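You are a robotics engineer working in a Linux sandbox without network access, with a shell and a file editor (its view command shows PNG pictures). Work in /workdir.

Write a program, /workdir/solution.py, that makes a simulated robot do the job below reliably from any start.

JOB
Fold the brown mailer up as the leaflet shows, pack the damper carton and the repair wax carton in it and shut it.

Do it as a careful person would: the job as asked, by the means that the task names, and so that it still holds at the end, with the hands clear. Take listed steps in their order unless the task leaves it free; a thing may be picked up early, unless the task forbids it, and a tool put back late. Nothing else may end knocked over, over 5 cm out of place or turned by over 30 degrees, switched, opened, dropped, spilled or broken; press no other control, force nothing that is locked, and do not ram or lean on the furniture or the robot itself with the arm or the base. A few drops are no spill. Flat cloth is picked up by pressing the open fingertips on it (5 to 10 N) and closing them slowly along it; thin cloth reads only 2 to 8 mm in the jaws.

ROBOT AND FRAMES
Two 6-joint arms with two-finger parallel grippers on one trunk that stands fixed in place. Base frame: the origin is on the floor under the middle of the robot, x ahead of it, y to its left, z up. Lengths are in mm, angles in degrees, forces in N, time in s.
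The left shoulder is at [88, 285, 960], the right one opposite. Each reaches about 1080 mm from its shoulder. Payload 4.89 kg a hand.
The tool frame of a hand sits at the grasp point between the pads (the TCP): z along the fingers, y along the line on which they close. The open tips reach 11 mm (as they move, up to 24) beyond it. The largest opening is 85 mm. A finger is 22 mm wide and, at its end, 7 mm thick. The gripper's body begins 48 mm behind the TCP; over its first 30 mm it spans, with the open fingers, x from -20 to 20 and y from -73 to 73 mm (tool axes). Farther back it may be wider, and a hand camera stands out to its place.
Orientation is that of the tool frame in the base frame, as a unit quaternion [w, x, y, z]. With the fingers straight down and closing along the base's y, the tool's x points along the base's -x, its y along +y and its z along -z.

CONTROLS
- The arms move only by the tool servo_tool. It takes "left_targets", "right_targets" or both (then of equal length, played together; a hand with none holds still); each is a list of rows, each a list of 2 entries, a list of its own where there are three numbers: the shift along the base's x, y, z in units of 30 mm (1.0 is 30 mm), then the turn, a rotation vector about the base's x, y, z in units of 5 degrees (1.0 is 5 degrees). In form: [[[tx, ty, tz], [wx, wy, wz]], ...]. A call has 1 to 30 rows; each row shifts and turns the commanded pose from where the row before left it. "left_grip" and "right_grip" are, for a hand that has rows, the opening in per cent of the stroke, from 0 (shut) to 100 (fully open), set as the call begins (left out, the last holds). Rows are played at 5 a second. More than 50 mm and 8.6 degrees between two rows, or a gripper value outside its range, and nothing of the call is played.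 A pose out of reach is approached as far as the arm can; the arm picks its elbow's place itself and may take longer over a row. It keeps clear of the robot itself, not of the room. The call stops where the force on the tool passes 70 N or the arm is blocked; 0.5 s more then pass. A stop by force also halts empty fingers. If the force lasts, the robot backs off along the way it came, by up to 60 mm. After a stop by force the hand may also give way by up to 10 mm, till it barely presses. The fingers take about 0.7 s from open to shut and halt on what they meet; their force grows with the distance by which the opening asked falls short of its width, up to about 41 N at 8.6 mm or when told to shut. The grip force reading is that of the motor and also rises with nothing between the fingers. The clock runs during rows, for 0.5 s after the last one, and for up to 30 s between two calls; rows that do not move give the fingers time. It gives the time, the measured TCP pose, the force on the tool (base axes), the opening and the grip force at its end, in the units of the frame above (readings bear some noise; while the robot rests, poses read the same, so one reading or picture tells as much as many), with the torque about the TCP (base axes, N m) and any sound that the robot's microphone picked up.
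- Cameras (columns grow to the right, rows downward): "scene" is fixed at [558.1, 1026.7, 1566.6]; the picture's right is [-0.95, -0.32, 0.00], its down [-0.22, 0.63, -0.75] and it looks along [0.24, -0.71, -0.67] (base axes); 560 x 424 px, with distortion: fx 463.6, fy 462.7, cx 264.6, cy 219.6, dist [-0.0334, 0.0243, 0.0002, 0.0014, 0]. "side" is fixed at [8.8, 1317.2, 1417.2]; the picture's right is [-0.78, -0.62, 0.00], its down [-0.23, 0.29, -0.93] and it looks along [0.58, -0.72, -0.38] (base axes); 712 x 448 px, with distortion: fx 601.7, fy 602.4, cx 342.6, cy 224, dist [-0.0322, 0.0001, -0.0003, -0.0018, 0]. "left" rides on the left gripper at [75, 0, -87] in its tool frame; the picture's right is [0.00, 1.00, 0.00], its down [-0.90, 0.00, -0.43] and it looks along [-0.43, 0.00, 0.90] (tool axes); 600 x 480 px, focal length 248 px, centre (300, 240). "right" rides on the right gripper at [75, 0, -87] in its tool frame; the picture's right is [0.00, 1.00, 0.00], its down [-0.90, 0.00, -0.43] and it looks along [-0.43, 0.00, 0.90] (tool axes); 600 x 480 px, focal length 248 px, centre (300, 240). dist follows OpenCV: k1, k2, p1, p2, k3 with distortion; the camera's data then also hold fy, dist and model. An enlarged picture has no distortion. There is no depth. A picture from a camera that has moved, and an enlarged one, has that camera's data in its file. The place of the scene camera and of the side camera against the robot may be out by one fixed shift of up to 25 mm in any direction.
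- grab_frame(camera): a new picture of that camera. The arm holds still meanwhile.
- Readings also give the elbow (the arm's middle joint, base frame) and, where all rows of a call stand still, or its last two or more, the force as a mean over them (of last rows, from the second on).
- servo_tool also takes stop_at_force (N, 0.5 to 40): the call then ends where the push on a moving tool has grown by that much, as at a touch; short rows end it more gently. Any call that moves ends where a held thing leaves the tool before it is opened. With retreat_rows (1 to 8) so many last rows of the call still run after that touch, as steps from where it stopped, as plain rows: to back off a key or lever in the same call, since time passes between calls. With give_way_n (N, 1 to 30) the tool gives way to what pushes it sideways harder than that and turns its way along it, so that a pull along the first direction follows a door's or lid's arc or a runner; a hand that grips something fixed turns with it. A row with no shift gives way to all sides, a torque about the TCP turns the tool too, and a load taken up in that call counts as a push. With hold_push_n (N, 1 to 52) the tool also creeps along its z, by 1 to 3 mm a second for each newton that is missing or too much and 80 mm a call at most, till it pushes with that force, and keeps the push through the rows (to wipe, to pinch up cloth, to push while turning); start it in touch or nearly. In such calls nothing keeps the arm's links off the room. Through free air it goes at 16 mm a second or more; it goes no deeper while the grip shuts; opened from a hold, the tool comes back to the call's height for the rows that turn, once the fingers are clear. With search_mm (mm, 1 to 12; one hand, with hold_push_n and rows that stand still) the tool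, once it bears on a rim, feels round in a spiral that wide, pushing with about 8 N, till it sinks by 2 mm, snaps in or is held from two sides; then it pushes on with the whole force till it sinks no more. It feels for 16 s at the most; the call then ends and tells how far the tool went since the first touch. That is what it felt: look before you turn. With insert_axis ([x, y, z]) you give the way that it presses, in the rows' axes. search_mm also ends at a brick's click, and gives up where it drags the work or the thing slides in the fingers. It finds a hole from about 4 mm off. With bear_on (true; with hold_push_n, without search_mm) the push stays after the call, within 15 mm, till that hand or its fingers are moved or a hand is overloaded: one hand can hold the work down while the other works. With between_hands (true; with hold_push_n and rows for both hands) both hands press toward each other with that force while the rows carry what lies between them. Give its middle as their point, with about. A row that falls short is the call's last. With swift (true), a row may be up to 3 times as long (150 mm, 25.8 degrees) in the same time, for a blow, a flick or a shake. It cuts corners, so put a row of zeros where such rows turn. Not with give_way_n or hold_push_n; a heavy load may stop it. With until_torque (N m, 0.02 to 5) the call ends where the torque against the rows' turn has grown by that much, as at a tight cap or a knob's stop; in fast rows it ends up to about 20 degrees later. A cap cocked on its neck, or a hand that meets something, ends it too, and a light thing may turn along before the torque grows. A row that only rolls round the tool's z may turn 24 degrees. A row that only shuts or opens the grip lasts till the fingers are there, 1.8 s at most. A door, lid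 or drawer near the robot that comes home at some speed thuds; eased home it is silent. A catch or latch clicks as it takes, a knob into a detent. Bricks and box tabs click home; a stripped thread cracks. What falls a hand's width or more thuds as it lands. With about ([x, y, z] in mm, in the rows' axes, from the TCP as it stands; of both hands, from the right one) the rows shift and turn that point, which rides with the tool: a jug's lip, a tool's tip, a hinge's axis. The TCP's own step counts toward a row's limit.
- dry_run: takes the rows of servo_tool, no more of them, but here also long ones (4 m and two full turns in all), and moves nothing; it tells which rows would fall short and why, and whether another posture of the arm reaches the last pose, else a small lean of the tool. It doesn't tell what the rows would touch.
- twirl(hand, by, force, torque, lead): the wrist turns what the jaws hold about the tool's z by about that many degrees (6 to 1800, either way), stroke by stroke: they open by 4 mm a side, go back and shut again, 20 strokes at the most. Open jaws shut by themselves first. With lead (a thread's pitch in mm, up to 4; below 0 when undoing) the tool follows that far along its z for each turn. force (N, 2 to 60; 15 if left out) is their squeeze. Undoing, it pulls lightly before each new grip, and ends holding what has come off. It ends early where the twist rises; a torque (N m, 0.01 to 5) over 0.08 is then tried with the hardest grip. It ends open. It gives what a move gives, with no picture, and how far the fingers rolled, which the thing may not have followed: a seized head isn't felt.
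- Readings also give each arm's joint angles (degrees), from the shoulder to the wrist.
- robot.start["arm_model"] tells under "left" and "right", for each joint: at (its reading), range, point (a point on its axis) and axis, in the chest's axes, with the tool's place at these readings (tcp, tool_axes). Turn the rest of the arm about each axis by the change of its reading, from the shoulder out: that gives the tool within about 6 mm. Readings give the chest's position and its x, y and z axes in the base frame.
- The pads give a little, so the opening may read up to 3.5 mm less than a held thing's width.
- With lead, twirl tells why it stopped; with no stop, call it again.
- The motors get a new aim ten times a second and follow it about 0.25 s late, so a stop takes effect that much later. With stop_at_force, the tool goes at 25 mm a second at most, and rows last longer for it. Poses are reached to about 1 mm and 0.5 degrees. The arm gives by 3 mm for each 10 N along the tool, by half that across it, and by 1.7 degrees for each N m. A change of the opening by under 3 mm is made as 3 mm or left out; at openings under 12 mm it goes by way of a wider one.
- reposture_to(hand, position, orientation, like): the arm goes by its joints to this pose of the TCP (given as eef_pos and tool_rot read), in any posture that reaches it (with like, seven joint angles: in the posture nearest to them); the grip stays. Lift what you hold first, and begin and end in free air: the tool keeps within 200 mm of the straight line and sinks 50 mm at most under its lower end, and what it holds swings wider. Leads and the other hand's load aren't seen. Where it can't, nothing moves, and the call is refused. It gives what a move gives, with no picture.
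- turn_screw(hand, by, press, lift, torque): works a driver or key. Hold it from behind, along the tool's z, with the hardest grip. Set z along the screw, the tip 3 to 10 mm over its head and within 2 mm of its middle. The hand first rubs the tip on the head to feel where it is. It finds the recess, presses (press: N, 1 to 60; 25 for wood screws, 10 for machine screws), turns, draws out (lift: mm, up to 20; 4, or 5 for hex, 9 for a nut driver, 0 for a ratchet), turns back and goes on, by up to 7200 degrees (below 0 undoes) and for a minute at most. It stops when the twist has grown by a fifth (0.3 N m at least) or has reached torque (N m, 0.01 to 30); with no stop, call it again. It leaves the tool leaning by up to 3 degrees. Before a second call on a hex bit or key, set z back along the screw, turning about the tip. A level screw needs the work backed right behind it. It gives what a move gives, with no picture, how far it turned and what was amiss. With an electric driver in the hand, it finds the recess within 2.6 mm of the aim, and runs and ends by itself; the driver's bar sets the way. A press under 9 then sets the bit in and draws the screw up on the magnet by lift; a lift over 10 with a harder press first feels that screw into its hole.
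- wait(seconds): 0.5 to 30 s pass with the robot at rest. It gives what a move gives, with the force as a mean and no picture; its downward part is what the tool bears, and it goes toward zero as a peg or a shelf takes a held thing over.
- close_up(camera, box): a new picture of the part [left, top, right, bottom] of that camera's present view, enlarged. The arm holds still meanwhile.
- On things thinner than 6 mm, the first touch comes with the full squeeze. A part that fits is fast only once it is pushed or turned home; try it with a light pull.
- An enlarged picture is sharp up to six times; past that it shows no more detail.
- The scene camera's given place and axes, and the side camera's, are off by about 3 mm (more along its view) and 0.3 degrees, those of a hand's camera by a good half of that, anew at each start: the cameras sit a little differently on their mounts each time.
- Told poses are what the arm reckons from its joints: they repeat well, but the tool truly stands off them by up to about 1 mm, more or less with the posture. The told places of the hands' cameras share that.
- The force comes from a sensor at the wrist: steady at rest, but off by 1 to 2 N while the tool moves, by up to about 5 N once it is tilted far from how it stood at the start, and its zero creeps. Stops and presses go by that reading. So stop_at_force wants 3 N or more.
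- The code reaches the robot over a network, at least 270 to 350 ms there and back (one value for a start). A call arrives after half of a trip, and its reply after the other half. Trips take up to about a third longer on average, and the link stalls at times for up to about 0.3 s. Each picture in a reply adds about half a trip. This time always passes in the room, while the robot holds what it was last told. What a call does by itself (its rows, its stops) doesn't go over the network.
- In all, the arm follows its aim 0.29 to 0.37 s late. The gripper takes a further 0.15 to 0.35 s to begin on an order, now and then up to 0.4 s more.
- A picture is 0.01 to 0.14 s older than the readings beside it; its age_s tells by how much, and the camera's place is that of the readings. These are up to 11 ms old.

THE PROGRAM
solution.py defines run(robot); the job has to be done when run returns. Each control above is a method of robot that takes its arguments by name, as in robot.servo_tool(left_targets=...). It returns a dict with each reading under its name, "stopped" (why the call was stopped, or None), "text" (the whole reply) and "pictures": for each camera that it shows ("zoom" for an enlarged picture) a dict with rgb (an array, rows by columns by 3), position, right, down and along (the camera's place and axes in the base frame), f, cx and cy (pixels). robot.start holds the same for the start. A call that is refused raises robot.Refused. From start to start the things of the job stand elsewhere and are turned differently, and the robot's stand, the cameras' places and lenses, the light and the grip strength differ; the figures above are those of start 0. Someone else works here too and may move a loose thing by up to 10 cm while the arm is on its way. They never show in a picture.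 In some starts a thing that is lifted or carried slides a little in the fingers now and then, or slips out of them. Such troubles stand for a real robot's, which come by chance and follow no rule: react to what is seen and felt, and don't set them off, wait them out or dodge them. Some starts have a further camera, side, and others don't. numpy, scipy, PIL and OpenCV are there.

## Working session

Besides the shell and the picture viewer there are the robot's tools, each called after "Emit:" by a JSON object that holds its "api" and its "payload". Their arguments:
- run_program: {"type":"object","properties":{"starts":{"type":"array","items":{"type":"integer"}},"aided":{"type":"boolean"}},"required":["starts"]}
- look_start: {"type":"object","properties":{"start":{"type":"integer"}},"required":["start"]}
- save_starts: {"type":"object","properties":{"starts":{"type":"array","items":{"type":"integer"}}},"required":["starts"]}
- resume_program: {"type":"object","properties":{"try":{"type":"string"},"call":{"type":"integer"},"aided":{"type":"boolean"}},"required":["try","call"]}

Start 0 reads:
time: 0.0
left_eef_pos: [511.5, 376.3, 1037.1]
left_tool_rot: [0.001, 0.0, 1.0, 0.0]
left_force: [0.0, 0.0, 0.0]
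left_moment: [0.0, 0.0, 0.0]
left_width: 85.2
left_grasp_force: 0.1
left_joint angles: [-11.7, -6.1, 0.0, 111.4, 105.4, 90.0, -11.6]
left_elbow: [17.0, 404.1, 1383.1]
right_eef_pos: [417.1, -567.5, 1115.4]
right_tool_rot: [0.001, -0.001, 1.0, -0.001]
right_force: [0.0, 0.0, 0.0]
right_moment: [0.0, 0.0, 0.0]
right_width: 85.2
right_grasp_force: 0.1
right_joint angles: [-42.7, -17.8, 0.0, 108.9, 91.2, 90.1, -42.8]
right_elbow: [-30.9, -327.0, 1365.0]
chest position: [-0.1, 0.1, 960.0]
chest axes: [[1.0, 0.0, 0.0], [0.0, 1.0, 0.0], [0.0, 0.0, 1.0]]
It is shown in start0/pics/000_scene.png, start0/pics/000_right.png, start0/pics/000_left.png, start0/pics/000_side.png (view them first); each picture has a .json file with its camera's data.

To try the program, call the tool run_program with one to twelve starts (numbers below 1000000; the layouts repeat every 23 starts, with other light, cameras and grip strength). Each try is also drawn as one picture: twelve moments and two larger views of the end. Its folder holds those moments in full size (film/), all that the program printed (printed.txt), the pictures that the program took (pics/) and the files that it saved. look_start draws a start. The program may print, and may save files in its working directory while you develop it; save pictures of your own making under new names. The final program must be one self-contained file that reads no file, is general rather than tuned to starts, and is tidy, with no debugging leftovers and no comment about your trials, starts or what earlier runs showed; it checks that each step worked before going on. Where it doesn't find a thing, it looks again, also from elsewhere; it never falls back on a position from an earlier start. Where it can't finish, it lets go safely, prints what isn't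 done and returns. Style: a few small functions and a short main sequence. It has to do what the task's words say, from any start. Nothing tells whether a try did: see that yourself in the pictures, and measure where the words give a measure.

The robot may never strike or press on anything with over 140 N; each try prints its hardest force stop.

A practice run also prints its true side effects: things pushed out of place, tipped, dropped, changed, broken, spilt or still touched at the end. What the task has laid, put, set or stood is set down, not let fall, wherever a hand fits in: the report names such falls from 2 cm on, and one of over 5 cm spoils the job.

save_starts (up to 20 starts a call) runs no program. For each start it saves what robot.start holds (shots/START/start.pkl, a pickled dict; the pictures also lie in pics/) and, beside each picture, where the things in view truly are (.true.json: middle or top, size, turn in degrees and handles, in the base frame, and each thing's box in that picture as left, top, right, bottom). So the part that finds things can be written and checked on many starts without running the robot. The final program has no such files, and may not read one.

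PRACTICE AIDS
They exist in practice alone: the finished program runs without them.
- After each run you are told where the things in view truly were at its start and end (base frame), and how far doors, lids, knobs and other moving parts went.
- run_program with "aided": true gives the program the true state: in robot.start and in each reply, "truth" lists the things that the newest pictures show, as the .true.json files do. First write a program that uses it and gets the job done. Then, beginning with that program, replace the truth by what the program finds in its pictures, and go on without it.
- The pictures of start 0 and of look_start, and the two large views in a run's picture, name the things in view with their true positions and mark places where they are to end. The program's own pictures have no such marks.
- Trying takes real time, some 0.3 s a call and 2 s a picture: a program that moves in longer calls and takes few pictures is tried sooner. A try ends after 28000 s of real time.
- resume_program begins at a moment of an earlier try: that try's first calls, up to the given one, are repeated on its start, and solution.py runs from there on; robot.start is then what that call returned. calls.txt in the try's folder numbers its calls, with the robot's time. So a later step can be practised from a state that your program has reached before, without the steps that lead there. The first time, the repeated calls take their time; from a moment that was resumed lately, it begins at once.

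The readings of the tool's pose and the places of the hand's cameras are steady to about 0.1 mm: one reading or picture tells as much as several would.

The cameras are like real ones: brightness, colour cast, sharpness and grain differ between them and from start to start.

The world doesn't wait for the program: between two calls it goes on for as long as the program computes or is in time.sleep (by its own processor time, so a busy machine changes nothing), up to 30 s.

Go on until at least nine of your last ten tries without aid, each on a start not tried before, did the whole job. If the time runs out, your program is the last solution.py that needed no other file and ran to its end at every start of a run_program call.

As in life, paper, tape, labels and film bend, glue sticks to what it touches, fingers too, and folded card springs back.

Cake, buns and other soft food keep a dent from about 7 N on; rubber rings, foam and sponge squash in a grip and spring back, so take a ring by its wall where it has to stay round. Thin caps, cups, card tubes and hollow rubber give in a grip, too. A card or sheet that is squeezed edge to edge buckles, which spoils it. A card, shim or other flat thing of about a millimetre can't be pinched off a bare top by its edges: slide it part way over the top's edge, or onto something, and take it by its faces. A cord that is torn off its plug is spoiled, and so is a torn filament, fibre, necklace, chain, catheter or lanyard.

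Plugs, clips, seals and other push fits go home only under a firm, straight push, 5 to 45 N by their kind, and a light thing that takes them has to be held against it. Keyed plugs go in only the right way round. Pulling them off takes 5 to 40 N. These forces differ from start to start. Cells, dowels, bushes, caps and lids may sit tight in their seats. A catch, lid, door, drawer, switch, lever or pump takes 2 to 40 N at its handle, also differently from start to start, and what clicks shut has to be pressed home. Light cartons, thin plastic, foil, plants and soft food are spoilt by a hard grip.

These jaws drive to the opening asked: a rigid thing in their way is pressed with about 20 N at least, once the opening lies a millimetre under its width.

```bash
cd /workdir; ls -laR . | head -50; cat start0/pics/*.json; nproc; free -g; python3 -V
```

```text
.:
total 16
drwxr-xr-x  4 agent agent 4096 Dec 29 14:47 .
drwxr-xr-x 22 root  root  4096 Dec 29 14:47 ..
drwxr-xr-x  2 agent agent 4096 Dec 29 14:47 pics
drwxr-xr-x  3 agent agent 4096 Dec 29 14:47 start0

./pics:
total 8
drwxr-xr-x 2 agent agent 4096 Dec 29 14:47 .
drwxr-xr-x 4 agent agent 4096 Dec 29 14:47 ..

./start0:
total 12
drwxr-xr-x 3 agent agent 4096 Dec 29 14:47 .
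drwxr-xr-x 4 agent agent 4096 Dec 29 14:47 ..
drwxr-xr-x 2 agent agent 4096 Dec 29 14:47 pics

./start0/pics:
total 1608
drwxr-xr-x 2 agent agent   4096 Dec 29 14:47 .
drwxr-xr-x 3 agent agent   4096 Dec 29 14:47 ..
-rw-r--r-- 1 agent agent    192 Jan  1  1970 000_left.json
-rw-r--r-- 1 agent agent 339262 Jan  1  1970 000_left.png
-rw-r--r-- 1 agent agent    196 Jan  1  1970 000_right.json
-rw-r--r-- 1 agent agent 381743 Jan  1  1970 000_right.png
-rw-r--r-- 1 agent agent    276 Jan  1  1970 000_scene.json
-rw-r--r-- 1 agent agent 387473 Jan  1  1970 000_scene.png
-rw-r--r-- 1 agent agent    276 Jan  1  1970 000_side.json
-rw-r--r-- 1 agent agent 506738 Jan  1  1970 000_side.png
{"position": [434.7, 375.8, 1123.1], "right": [-0.0001, 1.0, 0.0007], "down": [0.902, -0.0002, 0.4316], "along": [0.4316, 0.0007, -0.902], "f": 248.0, "cx": 300.0, "cy": 240.0, "age_s": 0.078}{"position": [342.5, -567.5, 1202.3], "right": [-0.0004, 1.0, -0.0012], "down": [0.9022, 0.0008, 0.4314], "along": [0.4314, -0.0009, -0.9022], "f": 248.0, "cx": 300.0, "cy": 240.0, "age_s": 0.087}{"position": [558.1, 1026.7, 1566.6], "right": [-0.9462, -0.3237, 0.0], "down": [-0.2153, 0.6292, -0.7468], "along": [0.2417, -0.7066, -0.6651], "f": 463.6, "cx": 264.6, "cy": 219.6, "fy": 462.7, "dist": [-0.0334, 0.0243, 0.0002, 0.0014, 0], "model": "radial", "age_s": 0.073}{"position": [8.8, 1317.2, 1417.2], "right": [-0.7821, -0.6232, 0.0], "down": [-0.2349, 0.2948, -0.9262], "along": [0.5772, -0.7244, -0.3769], "f": 601.7, "cx": 342.6, "cy": 224.0, "fy": 602.4, "dist": [-0.0322, 0.0001, -0.0003, -0.0018, 0], "model": "radial", "age_s": 0.086}2
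               total        used        free      shared  buff/cache   available
Mem:               3           0           3           0           0           3
Swap:              0           0           0
Python 3.13.15
```

View /workdir/start0/pics/000_scene.png

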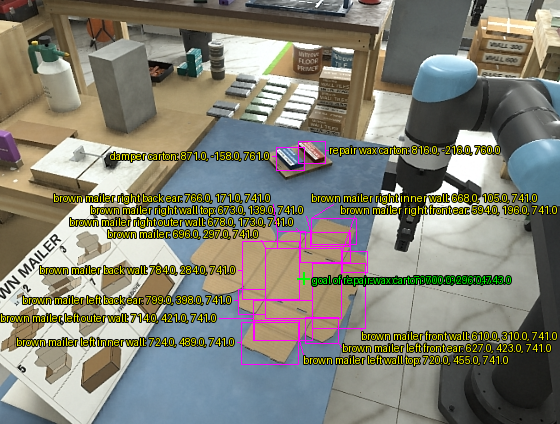

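View /workdir/start0/pics/000_side.png

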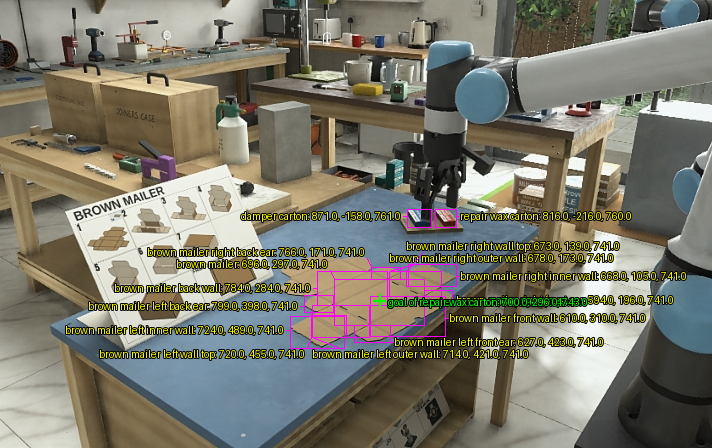

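View /workdir/start0/pics/000_left.png

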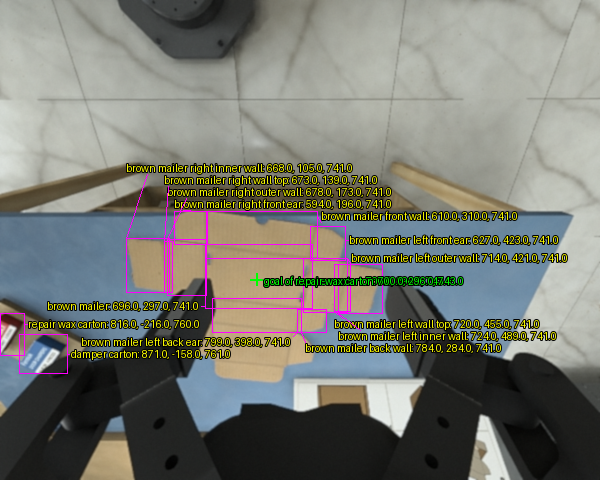

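View /workdir/start0/pics/000_right.png

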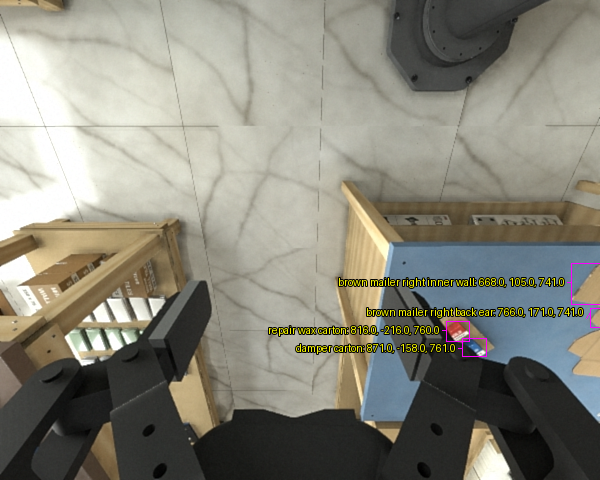

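Emit:
{"api": "save_starts", "payload": {"starts": [0,1,2,3,4,5,6,7,8,9,10,11,12,13,14,15,16,17,18,19]}}

```text
shots/0: start.pkl, pics/000_scene.true.json, pics/000_right.true.json, pics/000_left.true.json, pics/000_side.true.json
shots/1: start.pkl, pics/000_scene.true.json, pics/000_right.true.json, pics/000_left.true.json, pics/000_side.true.json
shots/2: start.pkl, pics/000_scene.true.json, pics/000_right.true.json, pics/000_left.true.json, pics/000_side.true.json
shots/3: start.pkl, pics/000_scene.true.json, pics/000_right.true.json, pics/000_left.true.json, pics/000_side.true.json
shots/4: start.pkl, pics/000_scene.true.json, pics/000_right.true.json, pics/000_left.true.json, pics/000_side.true.json
shots/5: start.pkl, pics/000_scene.true.json, pics/000_right.true.json, pics/000_left.true.json, pics/000_side.true.json
shots/6: start.pkl, pics/000_scene.true.json, pics/000_right.true.json, pics/000_left.true.json, pics/000_side.true.json
shots/7: start.pkl, pics/000_scene.true.json, pics/000_right.true.json, pics/000_left.true.json, pics/000_side.true.json
shots/8: start.pkl, pics/000_scene.true.json, pics/000_right.true.json, pics/000_left.true.json, pics/000_side.true.json
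shots/9: start.pkl, pics/000_scene.true.json, pics/000_right.true.json, pics/000_left.true.json, pics/000_side.true.json
shots/10: start.pkl, pics/000_scene.true.json, pics/000_right.true.json, pics/000_left.true.json, pics/000_side.true.json
shots/11: start.pkl, pics/000_scene.true.json, pics/000_right.true.json, pics/000_left.true.json, pics/000_side.true.json
shots/12: start.pkl, pics/000_scene.true.json, pics/000_right.true.json, pics/000_left.true.json, pics/000_side.true.json
shots/13: start.pkl, pics/000_scene.true.json, pics/000_right.true.json, pics/000_left.true.json, pics/000_side.true.json
shots/14: start.pkl, pics/000_scene.true.json, pics/000_right.true.json, pics/000_left.true.json, pics/000_side.true.json
shots/15: start.pkl, pics/000_scene.true.json, pics/000_right.true.json, pics/000_left.true.json, pics/000_side.true.json
shots/16: start.pkl, pics/000_scene.true.json, pics/000_right.true.json, pics/000_left.true.json, pics/000_side.true.json
shots/17: start.pkl, pics/000_scene.true.json, pics/000_right.true.json, pics/000_left.true.json, pics/000_side.true.json
shots/18: start.pkl, pics/000_scene.true.json, pics/000_right.true.json, pics/000_left.true.json, pics/000_side.true.json
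shots/19: start.pkl, pics/000_scene.true.json, pics/000_right.true.json, pics/000_left.true.json, pics/000_side.true.json
```

Emit:
{"api": "save_starts", "payload": {"starts": [20,21,22,23,24,25,26,27,28,29,30,31,32,33,34,35,36,37,38,39]}}

```text
shots/20: start.pkl, pics/000_scene.true.json, pics/000_right.true.json, pics/000_left.true.json, pics/000_side.true.json
shots/21: start.pkl, pics/000_scene.true.json, pics/000_right.true.json, pics/000_left.true.json, pics/000_side.true.json
shots/22: start.pkl, pics/000_scene.true.json, pics/000_right.true.json, pics/000_left.true.json, pics/000_side.true.json
shots/23: start.pkl, pics/000_scene.true.json, pics/000_right.true.json, pics/000_left.true.json, pics/000_side.true.json
shots/24: start.pkl, pics/000_scene.true.json, pics/000_right.true.json, pics/000_left.true.json, pics/000_side.true.json
shots/25: start.pkl, pics/000_scene.true.json, pics/000_right.true.json, pics/000_left.true.json, pics/000_side.true.json
shots/26: start.pkl, pics/000_scene.true.json, pics/000_right.true.json, pics/000_left.true.json, pics/000_side.true.json
shots/27: start.pkl, pics/000_scene.true.json, pics/000_right.true.json, pics/000_left.true.json, pics/000_side.true.json
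shots/28: start.pkl, pics/000_scene.true.json, pics/000_right.true.json, pics/000_left.true.json, pics/000_side.true.json
shots/29: start.pkl, pics/000_scene.true.json, pics/000_right.true.json, pics/000_left.true.json, pics/000_side.true.json
shots/30: start.pkl, pics/000_scene.true.json, pics/000_right.true.json, pics/000_left.true.json, pics/000_side.true.json
shots/31: start.pkl, pics/000_scene.true.json, pics/000_right.true.json, pics/000_left.true.json, pics/000_side.true.json
shots/32: start.pkl, pics/000_scene.true.json, pics/000_right.true.json, pics/000_left.true.json, pics/000_side.true.json
shots/33: start.pkl, pics/000_scene.true.json, pics/000_right.true.json, pics/000_left.true.json, pics/000_side.true.json
shots/34: start.pkl, pics/000_scene.true.json, pics/000_right.true.json, pics/000_left.true.json, pics/000_side.true.json
shots/35: start.pkl, pics/000_scene.true.json, pics/000_right.true.json, pics/000_left.true.json, pics/000_side.true.json
shots/36: start.pkl, pics/000_scene.true.json, pics/000_right.true.json, pics/000_left.true.json, pics/000_side.true.json
shots/37: start.pkl, pics/000_scene.true.json, pics/000_right.true.json, pics/000_left.true.json, pics/000_side.true.json
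shots/38: start.pkl, pics/000_scene.true.json, pics/000_right.true.json, pics/000_left.true.json, pics/000_side.true.json
shots/39: start.pkl, pics/000_scene.true.json, pics/000_right.true.json, pics/000_left.true.json, pics/000_side.true.json
```

```bash
cd /workdir; ls shots/0 shots/0/pics; cat shots/0/pics/000_scene.true.json; echo; python3 -c "
import pickle
d=pickle.load(open('shots/0/start.pkl','rb'))
for k,v in d.items():
    if k=='pictures':
        for c,p in v.items(): print(c,{a:(b.shape if hasattr(b,'shape') else b) for a,b in p.items()})
    else: print(k,':',v)
"; pip list 2>/dev/null
```

```text
shots/0:
pics
start.pkl

shots/0/pics:
000_left.json
000_left.png
000_left.true.json
000_right.json
000_right.png
000_right.true.json
000_scene.json
000_scene.png
000_scene.true.json
000_side.json
000_side.png
000_side.true.json
{"time_s": 0.0, "things": [{"name": "brown mailer", "centre": [696.0, 297.0, 741.0], "size": [186.0, 113.0, 3.0], "yaw": -98.0, "tilt": 0, "foot_top_z": [740.0, 743.0], "box": [265, 248, 341, 318]}, {"name": "damper carton", "centre": [871.0, -158.0, 761.0], "size": [95.0, 48.0, 19.0], "yaw": 136.0, "tilt": 0, "foot_top_z": [752.0, 771.0], "box": [276, 147, 304, 170]}, {"name": "brown mailer inside", "top": [700.0, 296.0, 743.0], "size": [142.0, 86.0], "yaw": -98.0}, {"name": "repair wax carton", "centre": [816.0, -216.0, 760.0], "size": [105.0, 36.0, 17.0], "yaw": 136.0, "tilt": 0, "foot_top_z": [752.0, 769.0], "box": [298, 141, 325, 163]}, {"name": "brown mailer front wall", "centre": [610.0, 310.0, 741.0], "moves": "turns", "axis": [0.14, 0.99, 0.0], "pivot": [641.0, 305.0, 741.0], "now": 0.0, "shut_open": [90.0, 0.0], "box": [312, 263, 365, 328]}, {"name": "brown mailer left front ear", "centre": [627.0, 423.0, 741.0], "handles": [[634.0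, 442.0, 741.0]], "moves": "turns", "axis": [0.99, -0.14, 0.0], "pivot": [622.0, 399.0, 741.0], "now": -0.0, "shut_open": [90.0, 0.0], "box": [305, 317, 338, 343]}, {"name": "brown mailer right front ear", "centre": [594.0, 196.0, 741.0], "handles": [[595.0, 176.0, 741.0]], "moves": "turns", "axis": [-0.99, 0.14, 0.0], "pivot": [596.0, 221.0, 741.0], "now": -0.0, "shut_open": [90.0, 0.0], "box": [342, 251, 367, 272]}, {"name": "brown mailer left outer wall", "centre": [714.0, 421.0, 741.0], "moves": "turns", "axis": [0.99, -0.14, 0.0], "pivot": [710.0, 389.0, 741.0], "now": -0.0, "shut_open": [90.0, 0.0], "box": [253, 300, 312, 340]}, {"name": "brown mailer left wall top", "centre": [720.0, 455.0, 741.0], "moves": "turns", "axis": [0.99, -0.14, 0.0], "pivot": [719.0, 452.0, 741.0], "now": 0.0, "shut_open": [90.0, 0.0], "box": [254, 320, 299, 340]}, {"name": "brown mailer left inner wall", "centre": [724.0, 489.0, 741.0], "handles": [[728.0, 512.0, 741.0]], "moves": "turns", "axis": [0.99, -0.14, 0.0], "pivot": [720.0, 458.0, 741.0], "now": 0.0, "shut_open": [90.0, 0.0], "box": [241, 322, 298, 364]}, {"name": "brown mailer right outer wall", "centre": [678.0, 173.0, 741.0], "moves": "turns", "axis": [-0.99, 0.14, 0.0], "pivot": [683.0, 205.0, 741.0], "now": -0.0, "shut_open": [90.0, 0.0], "box": [300, 232, 350, 262]}, {"name": "brown mailer back wall", "centre": [784.0, 284.0, 741.0], "moves": "turns", "axis": [-0.14, -0.99, 0.0], "pivot": [752.0, 289.0, 741.0], "now": -0.0, "shut_open": [90.0, 0.0], "box": [242, 241, 299, 299]}, {"name": "brown mailer right wall top", "centre": [673.0, 139.0, 741.0], "moves": "turns", "axis": [-0.99, 0.14, 0.0], "pivot": [674.0, 142.0, 741.0], "now": 0.0, "shut_open": [90.0, 0.0], "box": [310, 232, 349, 246]}, {"name": "brown mailer left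 back ear", "centre": [799.0, 398.0, 741.0], "handles": [[798.0, 418.0, 741.0]], "moves": "turns", "axis": [0.99, -0.14, 0.0], "pivot": [797.0, 373.0, 741.0], "now": 0.0, "shut_open": [90.0, 0.0], "box": [238, 289, 265, 314]}, {"name": "brown mailer right inner wall", "centre": [668.0, 105.0, 741.0], "handles": [[665.0, 82.0, 741.0]], "moves": "turns", "axis": [-0.99, 0.14, 0.0], "pivot": [673.0, 136.0, 741.0], "now": 0.0, "shut_open": [90.0, 0.0], "box": [311, 218, 356, 244]}, {"name": "brown mailer right back ear", "centre": [766.0, 171.0, 741.0], "handles": [[759.0, 152.0, 741.0]], "moves": "turns", "axis": [-0.99, 0.14, 0.0], "pivot": [771.0, 195.0, 741.0], "now": 0.0, "shut_open": [90.0, 0.0], "box": [277, 231, 305, 248]}]}
stopped : None
text : time: 0.0
left_eef_pos: [511.5, 376.3, 1037.1]
left_tool_rot: [0.001, 0.0, 1.0, 0.0]
left_force: [0.0, 0.0, 0.0]
left_moment: [0.0, 0.0, 0.0]
left_width: 85.2
left_grasp_force: 0.1
left_joint angles: [-11.7, -6.1, 0.0, 111.4, 105.4, 90.0, -11.6]
left_elbow: [17.0, 404.1, 1383.1]
right_eef_pos: [417.1, -567.5, 1115.4]
right_tool_rot: [0.001, -0.001, 1.0, -0.001]
right_force: [0.0, 0.0, 0.0]
right_moment: [0.0, 0.0, 0.0]
right_width: 85.2
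right_grasp_force: 0.1
right_joint angles: [-42.7, -17.8, 0.0, 108.9, 91.2, 90.1, -42.8]
right_elbow: [-30.9, -327.0, 1365.0]
chest position: [-0.1, 0.1, 960.0]
chest axes: [[1.0, 0.0, 0.0], [0.0, 1.0, 0.0], [0.0, 0.0, 1.0]]
time : 0.0
left_eef_pos : [511.5, 376.3, 1037.1]
left_tool_rot : [0.001, 0.0, 1.0, 0.0]
left_force : [0.0, 0.0, 0.0]
left_moment : [0.0, 0.0, 0.0]
left_width : 85.2
left_grasp_force : 0.1
left_joint angles : [-11.7, -6.1, 0.0, 111.4, 105.4, 90.0, -11.6]
left_elbow : [17.0, 404.1, 1383.1]
right_eef_pos : [417.1, -567.5, 1115.4]
right_tool_rot : [0.001, -0.001, 1.0, -0.001]
right_force : [0.0, 0.0, 0.0]
right_moment : [0.0, 0.0, 0.0]
right_width : 85.2
right_grasp_force : 0.1
right_joint angles : [-42.7, -17.8, 0.0, 108.9, 91.2, 90.1, -42.8]
right_elbow : [-30.9, -327.0, 1365.0]
chest position : [-0.1, 0.1, 960.0]
chest axes : [[1.0, 0.0, 0.0], [0.0, 1.0, 0.0], [0.0, 0.0, 1.0]]
scene {'position': (3,), 'right': (3,), 'down': (3,), 'along': (3,), 'f': 463.6, 'cx': 264.6, 'cy': 219.6, 'fy': 462.7, 'dist': (5,), 'model': 'radial', 'age_s': 0.073, 'rgb': (424, 560, 3)}
right {'position': (3,), 'right': (3,), 'down': (3,), 'along': (3,), 'f': 248.0, 'cx': 300.0, 'cy': 240.0, 'age_s': 0.087, 'rgb': (480, 600, 3)}
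left {'position': (3,), 'right': (3,), 'down': (3,), 'along': (3,), 'f': 248.0, 'cx': 300.0, 'cy': 240.0, 'age_s': 0.078, 'rgb': (480, 600, 3)}
side {'position': (3,), 'right': (3,), 'down': (3,), 'along': (3,), 'f': 601.7, 'cx': 342.6, 'cy': 224.0, 'fy': 602.4, 'dist': (5,), 'model': 'radial', 'age_s': 0.086, 'rgb': (448, 712, 3)}
arm_model : {'left': {'at': [-11.68, -6.09, 0.0, 111.38, 105.35, 89.98, -11.64], 'range': [[-170.0, 170.0], [-95.0, 112.0], [0.0, 0.0], [2.0, 164.0], [-66.0, 273.0], [-170.0, 170.0], [-175.0, 175.0]], 'point': [[60.0, 420.0, 0.0], [87.9, 284.9, 0.0], [87.9, 284.9, 0.0], [17.3, 404.0, 422.6], [387.6, 480.6, 319.2], [413.3, 356.2, 319.2], [511.3, 376.4, 219.3]], 'axis': [[0.0, 0.0, -1.0], [-0.2025, 0.9793, 0.0], [0.0, 0.0, 0.0], [-0.2025, 0.9793, 0.0], [0.2025, -0.9793, 0.0], [0.9793, 0.2025, 0.001], [-0.001, 0.0001, 1.0]], 'slides': [False, False, False, False, False, False, False], 'tcp': [511.5, 376.4, 77.2], 'tool_axes': [[-1.0, -0.0007, -0.001], [-0.0007, 1.0, -0.0001], [0.001, -0.0001, -1.0]]}, 'right': {'at': [-42.7, -17.84, 0.0, 108.91, 91.2, 90.06, -42.75], 'range': [[-170.0, 170.0], [-95.0, 112.0], [0.0, 0.0], [2.0, 164.0], [-66.0, 273.0], [-170.0, 170.0], [-175.0, 175.0]], 'point': [[60.0, -420.0, 0.0], [153.6, -318.6, 0.0], [153.6, -318.6, 0.0], [-30.9, -326.6, 404.6], [257.1, -592.4, 397.2], [343.2, -499.0, 397.2], [416.8, -567.1, 297.4]], 'axis': [[0.0, 0.0, 1.0], [0.6781, 0.7349, 0.0], [0.0, 0.0, 0.0], [0.6781, 0.7349, 0.0], [-0.6781, -0.7349, 0.0], [-0.7349, 0.6781, -0.0022], [0.001, -0.0022, -1.0]], 'slides': [False, False, False, False, False, False, False], 'tcp': [417.0, -567.4, 155.4], 'tool_axes': [[-1.0, -0.001, -0.001], [-0.001, 1.0, -0.0022], [0.001, -0.0022, -1.0]]}}
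```

```bash
cd /workdir; cat > dump.py <<'E'
import json,glob,pickle,numpy as np
for s in range(40):
    T={}
    for f in glob.glob(f'shots/{s}/pics/*.true.json'):
        for t in json.load(open(f))['things']: T[t['name']]=t
    d=pickle.load(open(f'shots/{s}/start.pkl','rb'))
    m=T.get('brown mailer',{})
    print(s,m.get('centre'),m.get('size'),m.get('yaw'),'|',[(n[:6],t['centre'],t['size'],t['yaw']) for n,t in T.items() if 'mailer' not in n], d['chest position'][2], len(T))
    if s in(0,1,2): print(list(T))
E
python3 dump.py; python3 -c "import scipy,cv2,numpy;print(scipy.__version__,cv2.__version__,numpy.__version__)"; python3 -c "import mujoco"; python3 -c "import matplotlib"
```

```text
0 [696.0, 297.0, 741.0] [186.0, 113.0, 3.0] -98.0 | [('damper', [871.0, -158.0, 761.0], [95.0, 48.0, 19.0], 136.0), ('repair', [816.0, -216.0, 760.0], [105.0, 36.0, 17.0], 136.0)] 960.0 16
['brown mailer', 'damper carton', 'brown mailer inside', 'repair wax carton', 'brown mailer front wall', 'brown mailer left front ear', 'brown mailer right front ear', 'brown mailer left outer wall', 'brown mailer left wall top', 'brown mailer left inner wall', 'brown mailer right outer wall', 'brown mailer back wall', 'brown mailer right wall top', 'brown mailer left back ear', 'brown mailer right inner wall', 'brown mailer right back ear']
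1 [758.0, 210.0, 741.0] [186.0, 113.0, 3.0] -114.0 | [('damper', [665.0, -166.0, 761.0], [95.0, 48.0, 19.0], -60.0), ('repair', [734.0, -126.0, 760.0], [105.0, 36.0, 17.0], -60.0), ('spares', [693.0, -150.0, 746.0], [140.0, 170.0, 12.0], -60.0)] 960.0 16
['brown mailer', 'damper carton', 'brown mailer inside', 'repair wax carton', 'spares board', 'brown mailer left front ear', 'brown mailer front wall', 'brown mailer left outer wall', 'brown mailer left wall top', 'brown mailer left inner wall', 'brown mailer right inner wall', 'brown mailer right wall top', 'brown mailer right back ear', 'brown mailer right outer wall', 'brown mailer left back ear', 'brown mailer right front ear']
2 [752.0, 47.0, 741.0] [186.0, 113.0, 3.0] -77.0 | [('damper', [800.0, -305.0, 761.0], [95.0, 48.0, 19.0], 87.0), ('repair', [720.0, -300.0, 760.0], [105.0, 36.0, 17.0], 87.0), ('spares', [768.0, -303.0, 746.0], [140.0, 170.0, 12.0], 87.0)] 959.9 16
['brown mailer', 'damper carton', 'brown mailer inside', 'repair wax carton', 'brown mailer left front ear', 'brown mailer left wall top', 'brown mailer left inner wall', 'brown mailer left outer wall', 'brown mailer front wall', 'brown mailer left back ear', 'spares board', 'brown mailer back wall', 'brown mailer left lid wing', 'brown mailer right front ear', 'brown mailer right outer wall', 'brown mailer right inner wall']
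3 [700.0, 196.0, 741.0] [186.0, 113.0, 3.0] -80.0 | [('damper', [794.0, -120.0, 761.0], [95.0, 48.0, 19.0], -151.0), ('repair', [833.0, -190.0, 760.0], [105.0, 36.0, 17.0], -151.0), ('spares', [810.0, -148.0, 746.0], [140.0, 170.0, 12.0], -151.0)] 960.2 16
4 [678.0, 264.0, 741.0] [186.0, 113.0, 3.0] -86.0 | [('damper', [870.0, -144.0, 761.0], [95.0, 48.0, 19.0], 158.0), ('repair', [840.0, -218.0, 760.0], [105.0, 36.0, 17.0], 158.0)] 960.0 16
5 [726.0, 61.0, 741.0] [186.0, 113.0, 3.0] -61.0 | [('damper', [783.0, -276.0, 761.0], [95.0, 48.0, 19.0], 121.0), ('repair', [714.0, -317.0, 760.0], [105.0, 36.0, 17.0], 121.0), ('spares', [755.0, -292.0, 746.0], [140.0, 170.0, 12.0], 121.0)] 960.0 16
6 [757.0, 228.0, 741.0] [186.0, 113.0, 3.0] -123.0 | [('damper', [752.0, -182.0, 761.0], [95.0, 48.0, 19.0], 114.0), ('repair', [679.0, -214.0, 760.0], [105.0, 36.0, 17.0], 114.0), ('spares', [723.0, -195.0, 746.0], [140.0, 170.0, 12.0], 114.0)] 960.2 16
7 [775.0, 204.0, 741.0] [186.0, 113.0, 3.0] -126.0 | [('damper', [780.0, -50.0, 761.0], [95.0, 48.0, 19.0], 143.0), ('repair', [732.0, -114.0, 760.0], [105.0, 36.0, 17.0], 143.0), ('spares', [761.0, -75.0, 746.0], [140.0, 170.0, 12.0], 143.0)] 960.1 15
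8 [723.0, 146.0, 741.0] [186.0, 113.0, 3.0] -103.0 | [('damper', [864.0, -259.0, 761.0], [95.0, 48.0, 19.0], 7.0), ('repair', [854.0, -179.0, 760.0], [105.0, 36.0, 17.0], 7.0), ('spares', [860.0, -227.0, 746.0], [140.0, 170.0, 12.0], 7.0)] 960.1 16
9 [709.0, 235.0, 741.0] [186.0, 113.0, 3.0] -90.0 | [('damper', [816.0, -109.0, 761.0], [95.0, 48.0, 19.0], 84.0), ('repair', [737.0, -101.0, 760.0], [105.0, 36.0, 17.0], 84.0)] 959.9 16
10 [759.0, 68.0, 741.0] [186.0, 113.0, 3.0] -76.0 | [('damper', [779.0, -310.0, 761.0], [95.0, 48.0, 19.0], 54.0), ('repair', [714.0, -263.0, 760.0], [105.0, 36.0, 17.0], 54.0), ('spares', [753.0, -291.0, 746.0], [140.0, 170.0, 12.0], 54.0)] 960.0 16
11 [787.0, 192.0, 741.0] [186.0, 113.0, 3.0] -72.0 | [('damper', [763.0, -160.0, 761.0], [95.0, 48.0, 19.0], -80.0), ('repair', [841.0, -145.0, 760.0], [105.0, 36.0, 17.0], -80.0), ('spares', [794.0, -154.0, 746.0], [140.0, 170.0, 12.0], -80.0)] 959.9 15
12 [732.0, 288.0, 741.0] [186.0, 113.0, 3.0] -94.0 | [('damper', [756.0, -120.0, 761.0], [95.0, 48.0, 19.0], -32.0), ('repair', [798.0, -52.0, 760.0], [105.0, 36.0, 17.0], -32.0), ('spares', [773.0, -93.0, 746.0], [140.0, 170.0, 12.0], -32.0)] 960.0 16
13 [729.0, 207.0, 741.0] [186.0, 113.0, 3.0] -86.0 | [('damper', [871.0, -185.0, 761.0], [95.0, 48.0, 19.0], 66.0), ('repair', [798.0, -152.0, 760.0], [105.0, 36.0, 17.0], 66.0)] 960.0 13
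14 [751.0, 13.0, 741.0] [186.0, 113.0, 3.0] -69.0 | [('damper', [786.0, -311.0, 761.0], [95.0, 48.0, 19.0], -176.0), ('repair', [792.0, -391.0, 760.0], [105.0, 36.0, 17.0], -176.0), ('spares', [789.0, -343.0, 746.0], [140.0, 170.0, 12.0], -176.0)] 960.0 15
15 [769.0, 134.0, 741.0] [186.0, 113.0, 3.0] -64.0 | [('damper', [803.0, -259.0, 761.0], [95.0, 48.0, 19.0], -17.0), ('repair', [826.0, -182.0, 760.0], [105.0, 36.0, 17.0], -17.0)] 959.9 16
16 [749.0, 210.0, 741.0] [186.0, 113.0, 3.0] -93.0 | [('damper', [713.0, -159.0, 761.0], [95.0, 48.0, 19.0], -51.0), ('repair', [775.0, -108.0, 760.0], [105.0, 36.0, 17.0], -51.0), ('spares', [738.0, -139.0, 746.0], [140.0, 170.0, 12.0], -51.0)] 960.0 16
17 [780.0, 240.0, 741.0] [186.0, 113.0, 3.0] -107.0 | [('damper', [890.0, -60.0, 761.0], [95.0, 48.0, 19.0], -112.0), ('repair', [964.0, -90.0, 760.0], [105.0, 36.0, 17.0], -112.0)] 959.8 15
18 [750.0, 272.0, 741.0] [186.0, 113.0, 3.0] -127.0 | [('damper', [896.0, -110.0, 761.0], [95.0, 48.0, 19.0], 128.0), ('repair', [833.0, -159.0, 760.0], [105.0, 36.0, 17.0], 128.0)] 960.1 16
19 [776.0, 98.0, 741.0] [186.0, 113.0, 3.0] -117.0 | [('damper', [947.0, -240.0, 761.0], [95.0, 48.0, 19.0], 82.0), ('repair', [868.0, -229.0, 760.0], [105.0, 36.0, 17.0], 82.0), ('spares', [915.0, -236.0, 746.0], [140.0, 170.0, 12.0], 82.0)] 960.1 16
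20 [774.0, 100.0, 741.0] [186.0, 113.0, 3.0] -137.0 | [('damper', [745.0, -256.0, 761.0], [95.0, 48.0, 19.0], 134.0), ('repair', [687.0, -311.0, 760.0], [105.0, 36.0, 17.0], 134.0), ('spares', [722.0, -278.0, 746.0], [140.0, 170.0, 12.0], 134.0)] 960.0 16
21 [780.0, 290.0, 741.0] [186.0, 113.0, 3.0] -105.0 | [('damper', [816.0, -165.0, 761.0], [95.0, 48.0, 19.0], -5.0), ('repair', [824.0, -85.0, 760.0], [105.0, 36.0, 17.0], -5.0), ('spares', [819.0, -133.0, 746.0], [140.0, 170.0, 12.0], -5.0)] 960.0 15
22 [765.0, 313.0, 741.0] [186.0, 113.0, 3.0] -118.0 | [('damper', [776.0, -101.0, 761.0], [95.0, 48.0, 19.0], 3.0), ('repair', [771.0, -21.0, 760.0], [105.0, 36.0, 17.0], 3.0), ('spares', [774.0, -69.0, 746.0], [140.0, 170.0, 12.0], 3.0)] 960.0 15
23 [696.0, 297.0, 741.0] [186.0, 113.0, 3.0] -98.0 | [('damper', [871.0, -158.0, 761.0], [95.0, 48.0, 19.0], 136.0), ('repair', [816.0, -216.0, 760.0], [105.0, 36.0, 17.0], 136.0)] 959.9 16
24 [758.0, 210.0, 741.0] [186.0, 113.0, 3.0] -114.0 | [('damper', [665.0, -166.0, 761.0], [95.0, 48.0, 19.0], -60.0), ('repair', [734.0, -126.0, 760.0], [105.0, 36.0, 17.0], -60.0), ('spares', [693.0, -150.0, 746.0], [140.0, 170.0, 12.0], -60.0)] 960.1 16
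25 [752.0, 47.0, 741.0] [186.0, 113.0, 3.0] -77.0 | [('damper', [800.0, -305.0, 761.0], [95.0, 48.0, 19.0], 87.0), ('repair', [720.0, -300.0, 760.0], [105.0, 36.0, 17.0], 87.0), ('spares', [768.0, -303.0, 746.0], [140.0, 170.0, 12.0], 87.0)] 960.1 16
26 [700.0, 196.0, 741.0] [186.0, 113.0, 3.0] -80.0 | [('damper', [794.0, -120.0, 761.0], [95.0, 48.0, 19.0], -151.0), ('repair', [833.0, -190.0, 760.0], [105.0, 36.0, 17.0], -151.0), ('spares', [810.0, -148.0, 746.0], [140.0, 170.0, 12.0], -151.0)] 960.0 16
27 [678.0, 264.0, 741.0] [186.0, 113.0, 3.0] -86.0 | [('damper', [870.0, -144.0, 761.0], [95.0, 48.0, 19.0], 158.0), ('repair', [840.0, -218.0, 760.0], [105.0, 36.0, 17.0], 158.0)] 960.2 16
28 [726.0, 61.0, 741.0] [186.0, 113.0, 3.0] -61.0 | [('damper', [783.0, -276.0, 761.0], [95.0, 48.0, 19.0], 121.0), ('repair', [714.0, -317.0, 760.0], [105.0, 36.0, 17.0], 121.0), ('spares', [755.0, -292.0, 746.0], [140.0, 170.0, 12.0], 121.0)] 960.0 16
29 [757.0, 228.0, 741.0] [186.0, 113.0, 3.0] -123.0 | [('damper', [752.0, -182.0, 761.0], [95.0, 48.0, 19.0], 114.0), ('repair', [679.0, -214.0, 760.0], [105.0, 36.0, 17.0], 114.0), ('spares', [723.0, -195.0, 746.0], [140.0, 170.0, 12.0], 114.0)] 959.9 16
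30 [775.0, 204.0, 741.0] [186.0, 113.0, 3.0] -126.0 | [('damper', [780.0, -50.0, 761.0], [95.0, 48.0, 19.0], 143.0), ('repair', [732.0, -114.0, 760.0], [105.0, 36.0, 17.0], 143.0), ('spares', [761.0, -75.0, 746.0], [140.0, 170.0, 12.0], 143.0)] 960.1 16
31 [723.0, 146.0, 741.0] [186.0, 113.0, 3.0] -103.0 | [('damper', [864.0, -259.0, 761.0], [95.0, 48.0, 19.0], 7.0), ('repair', [854.0, -179.0, 760.0], [105.0, 36.0, 17.0], 7.0)] 960.0 16
32 [709.0, 235.0, 741.0] [186.0, 113.0, 3.0] -90.0 | [('damper', [816.0, -109.0, 761.0], [95.0, 48.0, 19.0], 84.0), ('repair', [737.0, -101.0, 760.0], [105.0, 36.0, 17.0], 84.0), ('spares', [785.0, -106.0, 746.0], [140.0, 170.0, 12.0], 84.0)] 960.3 15
33 [759.0, 68.0, 741.0] [186.0, 113.0, 3.0] -76.0 | [('damper', [779.0, -310.0, 761.0], [95.0, 48.0, 19.0], 54.0), ('repair', [714.0, -263.0, 760.0], [105.0, 36.0, 17.0], 54.0), ('spares', [753.0, -291.0, 746.0], [140.0, 170.0, 12.0], 54.0)] 959.9 16
34 [787.0, 192.0, 741.0] [186.0, 113.0, 3.0] -72.0 | [('damper', [763.0, -160.0, 761.0], [95.0, 48.0, 19.0], -80.0), ('repair', [841.0, -145.0, 760.0], [105.0, 36.0, 17.0], -80.0), ('spares', [794.0, -154.0, 746.0], [140.0, 170.0, 12.0], -80.0)] 960.1 16
35 [732.0, 288.0, 741.0] [186.0, 113.0, 3.0] -94.0 | [('damper', [756.0, -120.0, 761.0], [95.0, 48.0, 19.0], -32.0), ('repair', [798.0, -52.0, 760.0], [105.0, 36.0, 17.0], -32.0), ('spares', [773.0, -93.0, 746.0], [140.0, 170.0, 12.0], -32.0)] 960.0 16
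36 [729.0, 207.0, 741.0] [186.0, 113.0, 3.0] -86.0 | [('damper', [871.0, -185.0, 761.0], [95.0, 48.0, 19.0], 66.0), ('repair', [798.0, -152.0, 760.0], [105.0, 36.0, 17.0], 66.0)] 960.2 16
37 [751.0, 13.0, 741.0] [186.0, 113.0, 3.0] -69.0 | [('damper', [786.0, -311.0, 761.0], [95.0, 48.0, 19.0], -176.0), ('repair', [792.0, -391.0, 760.0], [105.0, 36.0, 17.0], -176.0), ('spares', [789.0, -343.0, 746.0], [140.0, 170.0, 12.0], -176.0)] 959.9 15
38 [769.0, 134.0, 741.0] [186.0, 113.0, 3.0] -64.0 | [('damper', [803.0, -259.0, 761.0], [95.0, 48.0, 19.0], -17.0), ('repair', [826.0, -182.0, 760.0], [105.0, 36.0, 17.0], -17.0), ('spares', [812.0, -228.0, 746.0], [140.0, 170.0, 12.0], -17.0)] 960.1 16
39 [749.0, 210.0, 741.0] [186.0, 113.0, 3.0] -93.0 | [('damper', [713.0, -159.0, 761.0], [95.0, 48.0, 19.0], -51.0), ('repair', [775.0, -108.0, 760.0], [105.0, 36.0, 17.0], -51.0), ('spares', [738.0, -139.0, 746.0], [140.0, 170.0, 12.0], -51.0)] 960.0 16
1.16.1 4.12.0 2.3.5Traceback (most recent call last):
  File "<string>", line 1, in <module>
    import matplotlib
ModuleNotFoundError: No module named 'matplotlib'
```

```bash
cd /workdir; python3 -c "
from PIL import Image
import pickle
W=Image.new('RGB',(560*4,424*3))
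for s in range(12):
    d=pickle.load(open(f'shots/{s}/start.pkl','rb'))
    W.paste(Image.fromarray(d['pictures']['scene']['rgb']).resize((560,424)),(560*(s%4),424*(s//4)))
W.save('m.png')
"
```

```text
(no output)
```

View /workdir/m.png

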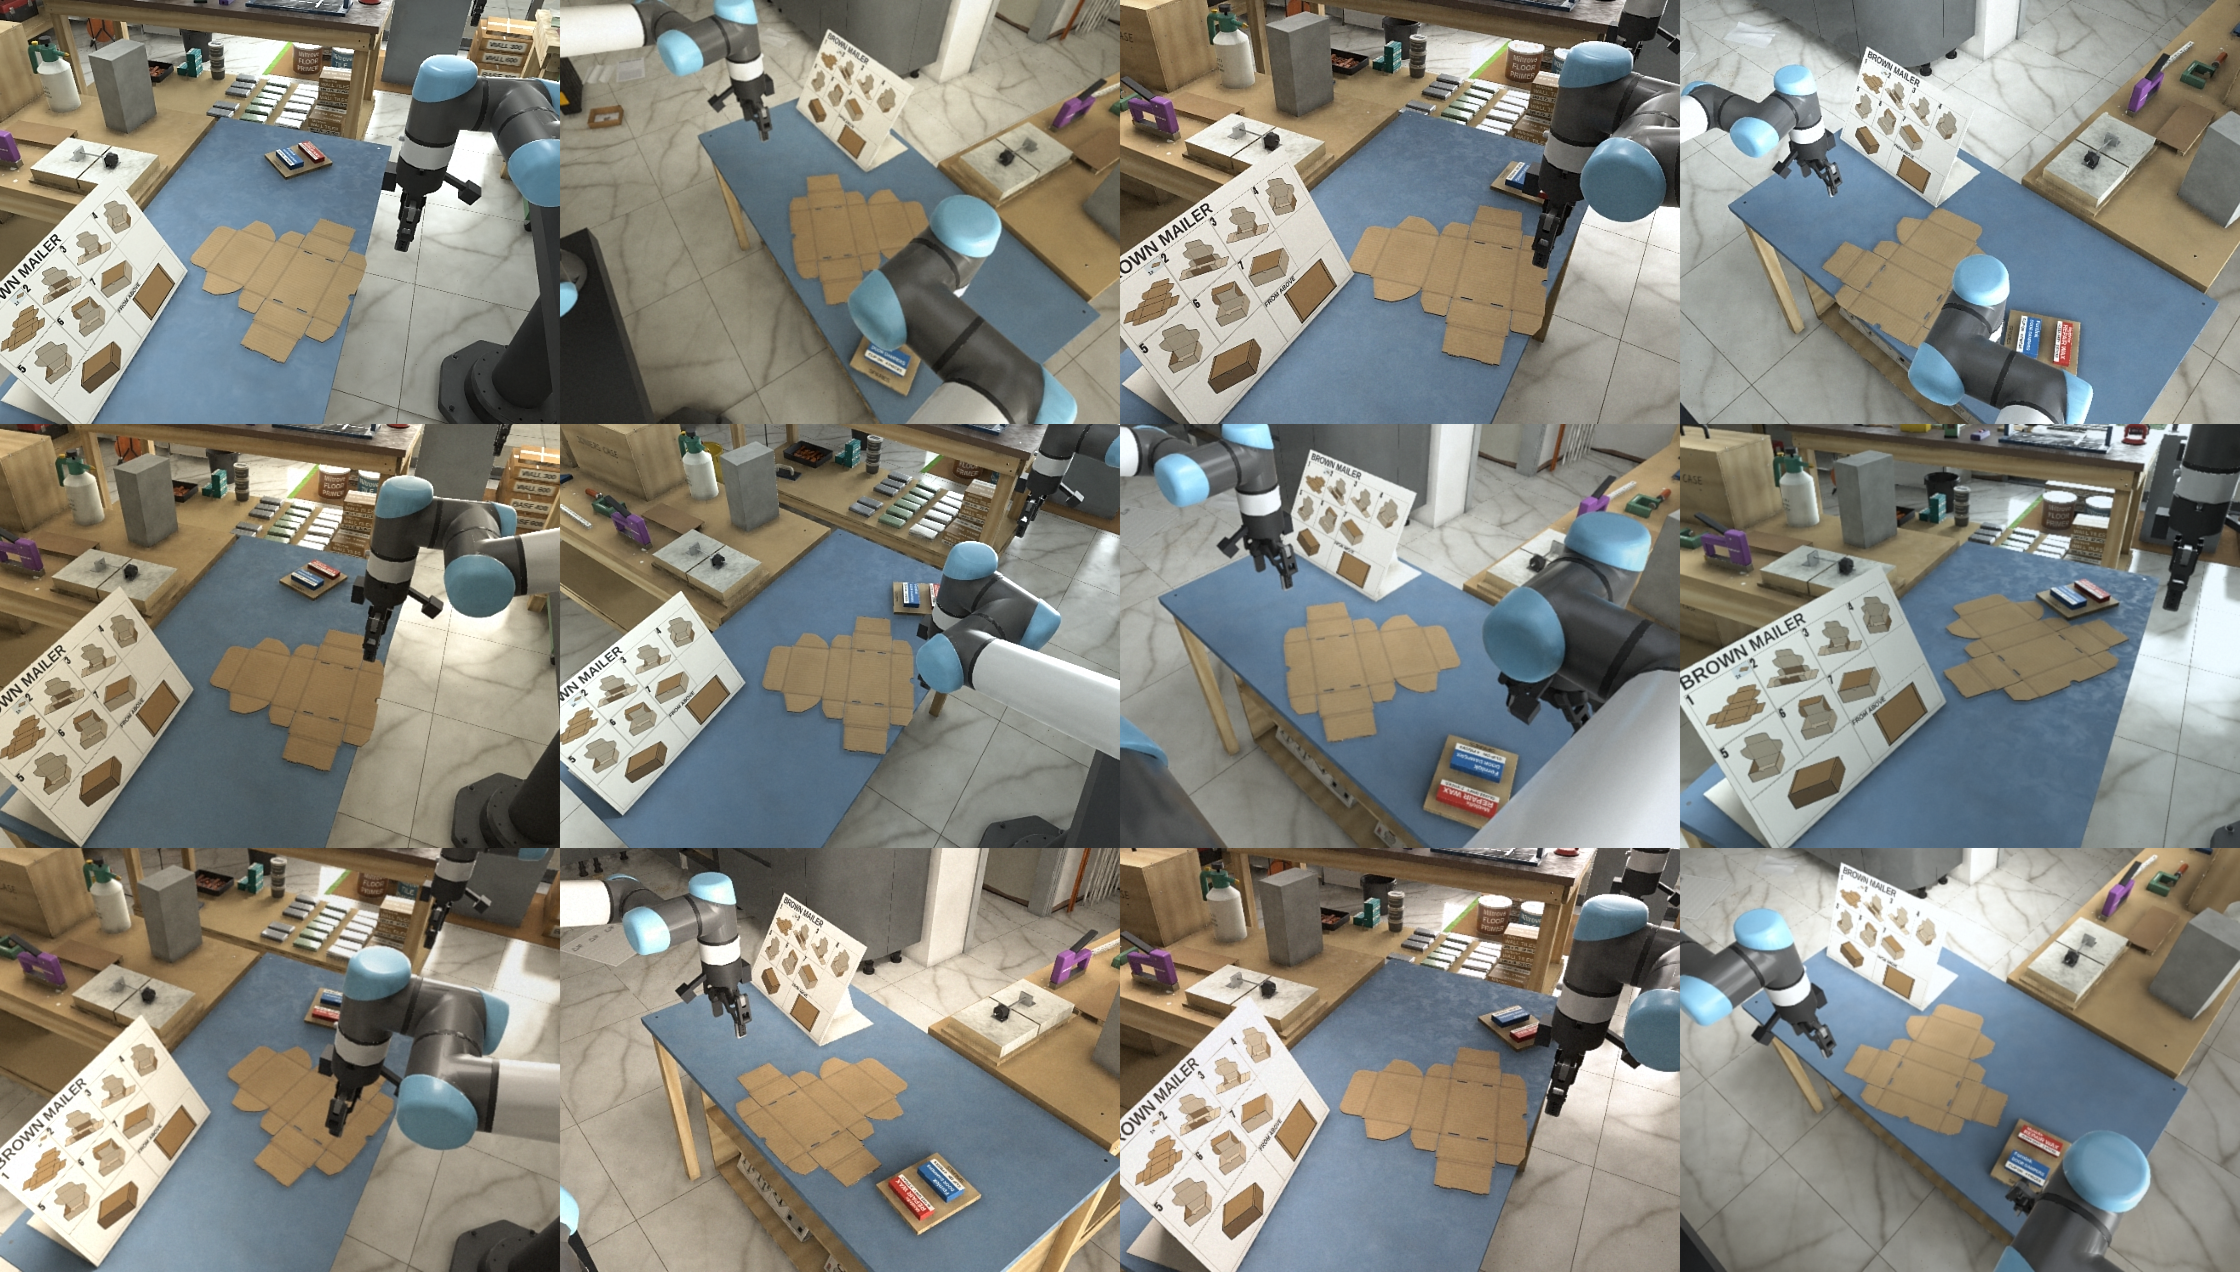

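```bash
cd /workdir; python3 -c "import mujoco; print(mujoco.__version__)"; cat > lib0.py <<'E'
import numpy as np, cv2, json
from scipy.spatial.transform import Rotation as Rot
def Rq(q): return Rot.from_quat([q[1],q[2],q[3],q[0]])
DOWN=Rot.from_matrix(np.diag([-1,1,-1.]))
class Bot:
    def __init__(s,robot):
        s.r=robot; s.last=robot.start
    def pose(s,h): return np.array(s.last[h+'_eef_pos']), Rq(s.last[h+'_tool_rot'])
    def go(s,h,p,R=None,grip=None,step=40,**kw):
        p0,R0=s.pose(h)
        R=R0 if R is None else R
        d=np.array(p,float)-p0; w=np.degrees((R*R0.inv()).as_rotvec())
        n=int(max(1,np.ceil(np.linalg.norm(d)/step),np.ceil(np.linalg.norm(w)/8)))
        a={h+'_targets':[[list(d/n/30),list(w/n/5)]]*n}
        if grip is not None: a[h+'_grip']=grip
        s.last=s.r.servo_tool(**a,**kw)
        return s.last
E
cat lib0.py > solution.py; cat >> solution.py <<'E'
def run(robot):
    b=Bot(robot)
    for t in robot.start['truth']: print(t)
    r=robot.close_up(camera='scene',box=[0,170,200,424]); print(r.keys())
    r=robot.close_up(camera='side',box=[60,160,270,350])
    r=b.go('left',[760,290,1000],DOWN*Rot.from_euler('y',0,degrees=True),grip=0)
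    print(r['text'])
    print(r.keys(), r['pictures'].keys())
    r=robot.grab_frame(camera='left')
    for t in r['truth']: print(t)
    r=b.go('left',[800,290,960],Rot.from_euler('y',25.5,degrees=True)*DOWN)
    r=robot.grab_frame(camera='left')
    for t in r['truth']: print(t)
    r=robot.close_up(camera='left',box=[100,60,500,380])
    r=b.go('left',[750,560,950],Rot.from_euler('y',-15,degrees=True)*DOWN)
    r=robot.grab_frame(camera='left')
    r=robot.close_up(camera='left',box=[150,100,450,340])
E
```

```text
3.10.0
```

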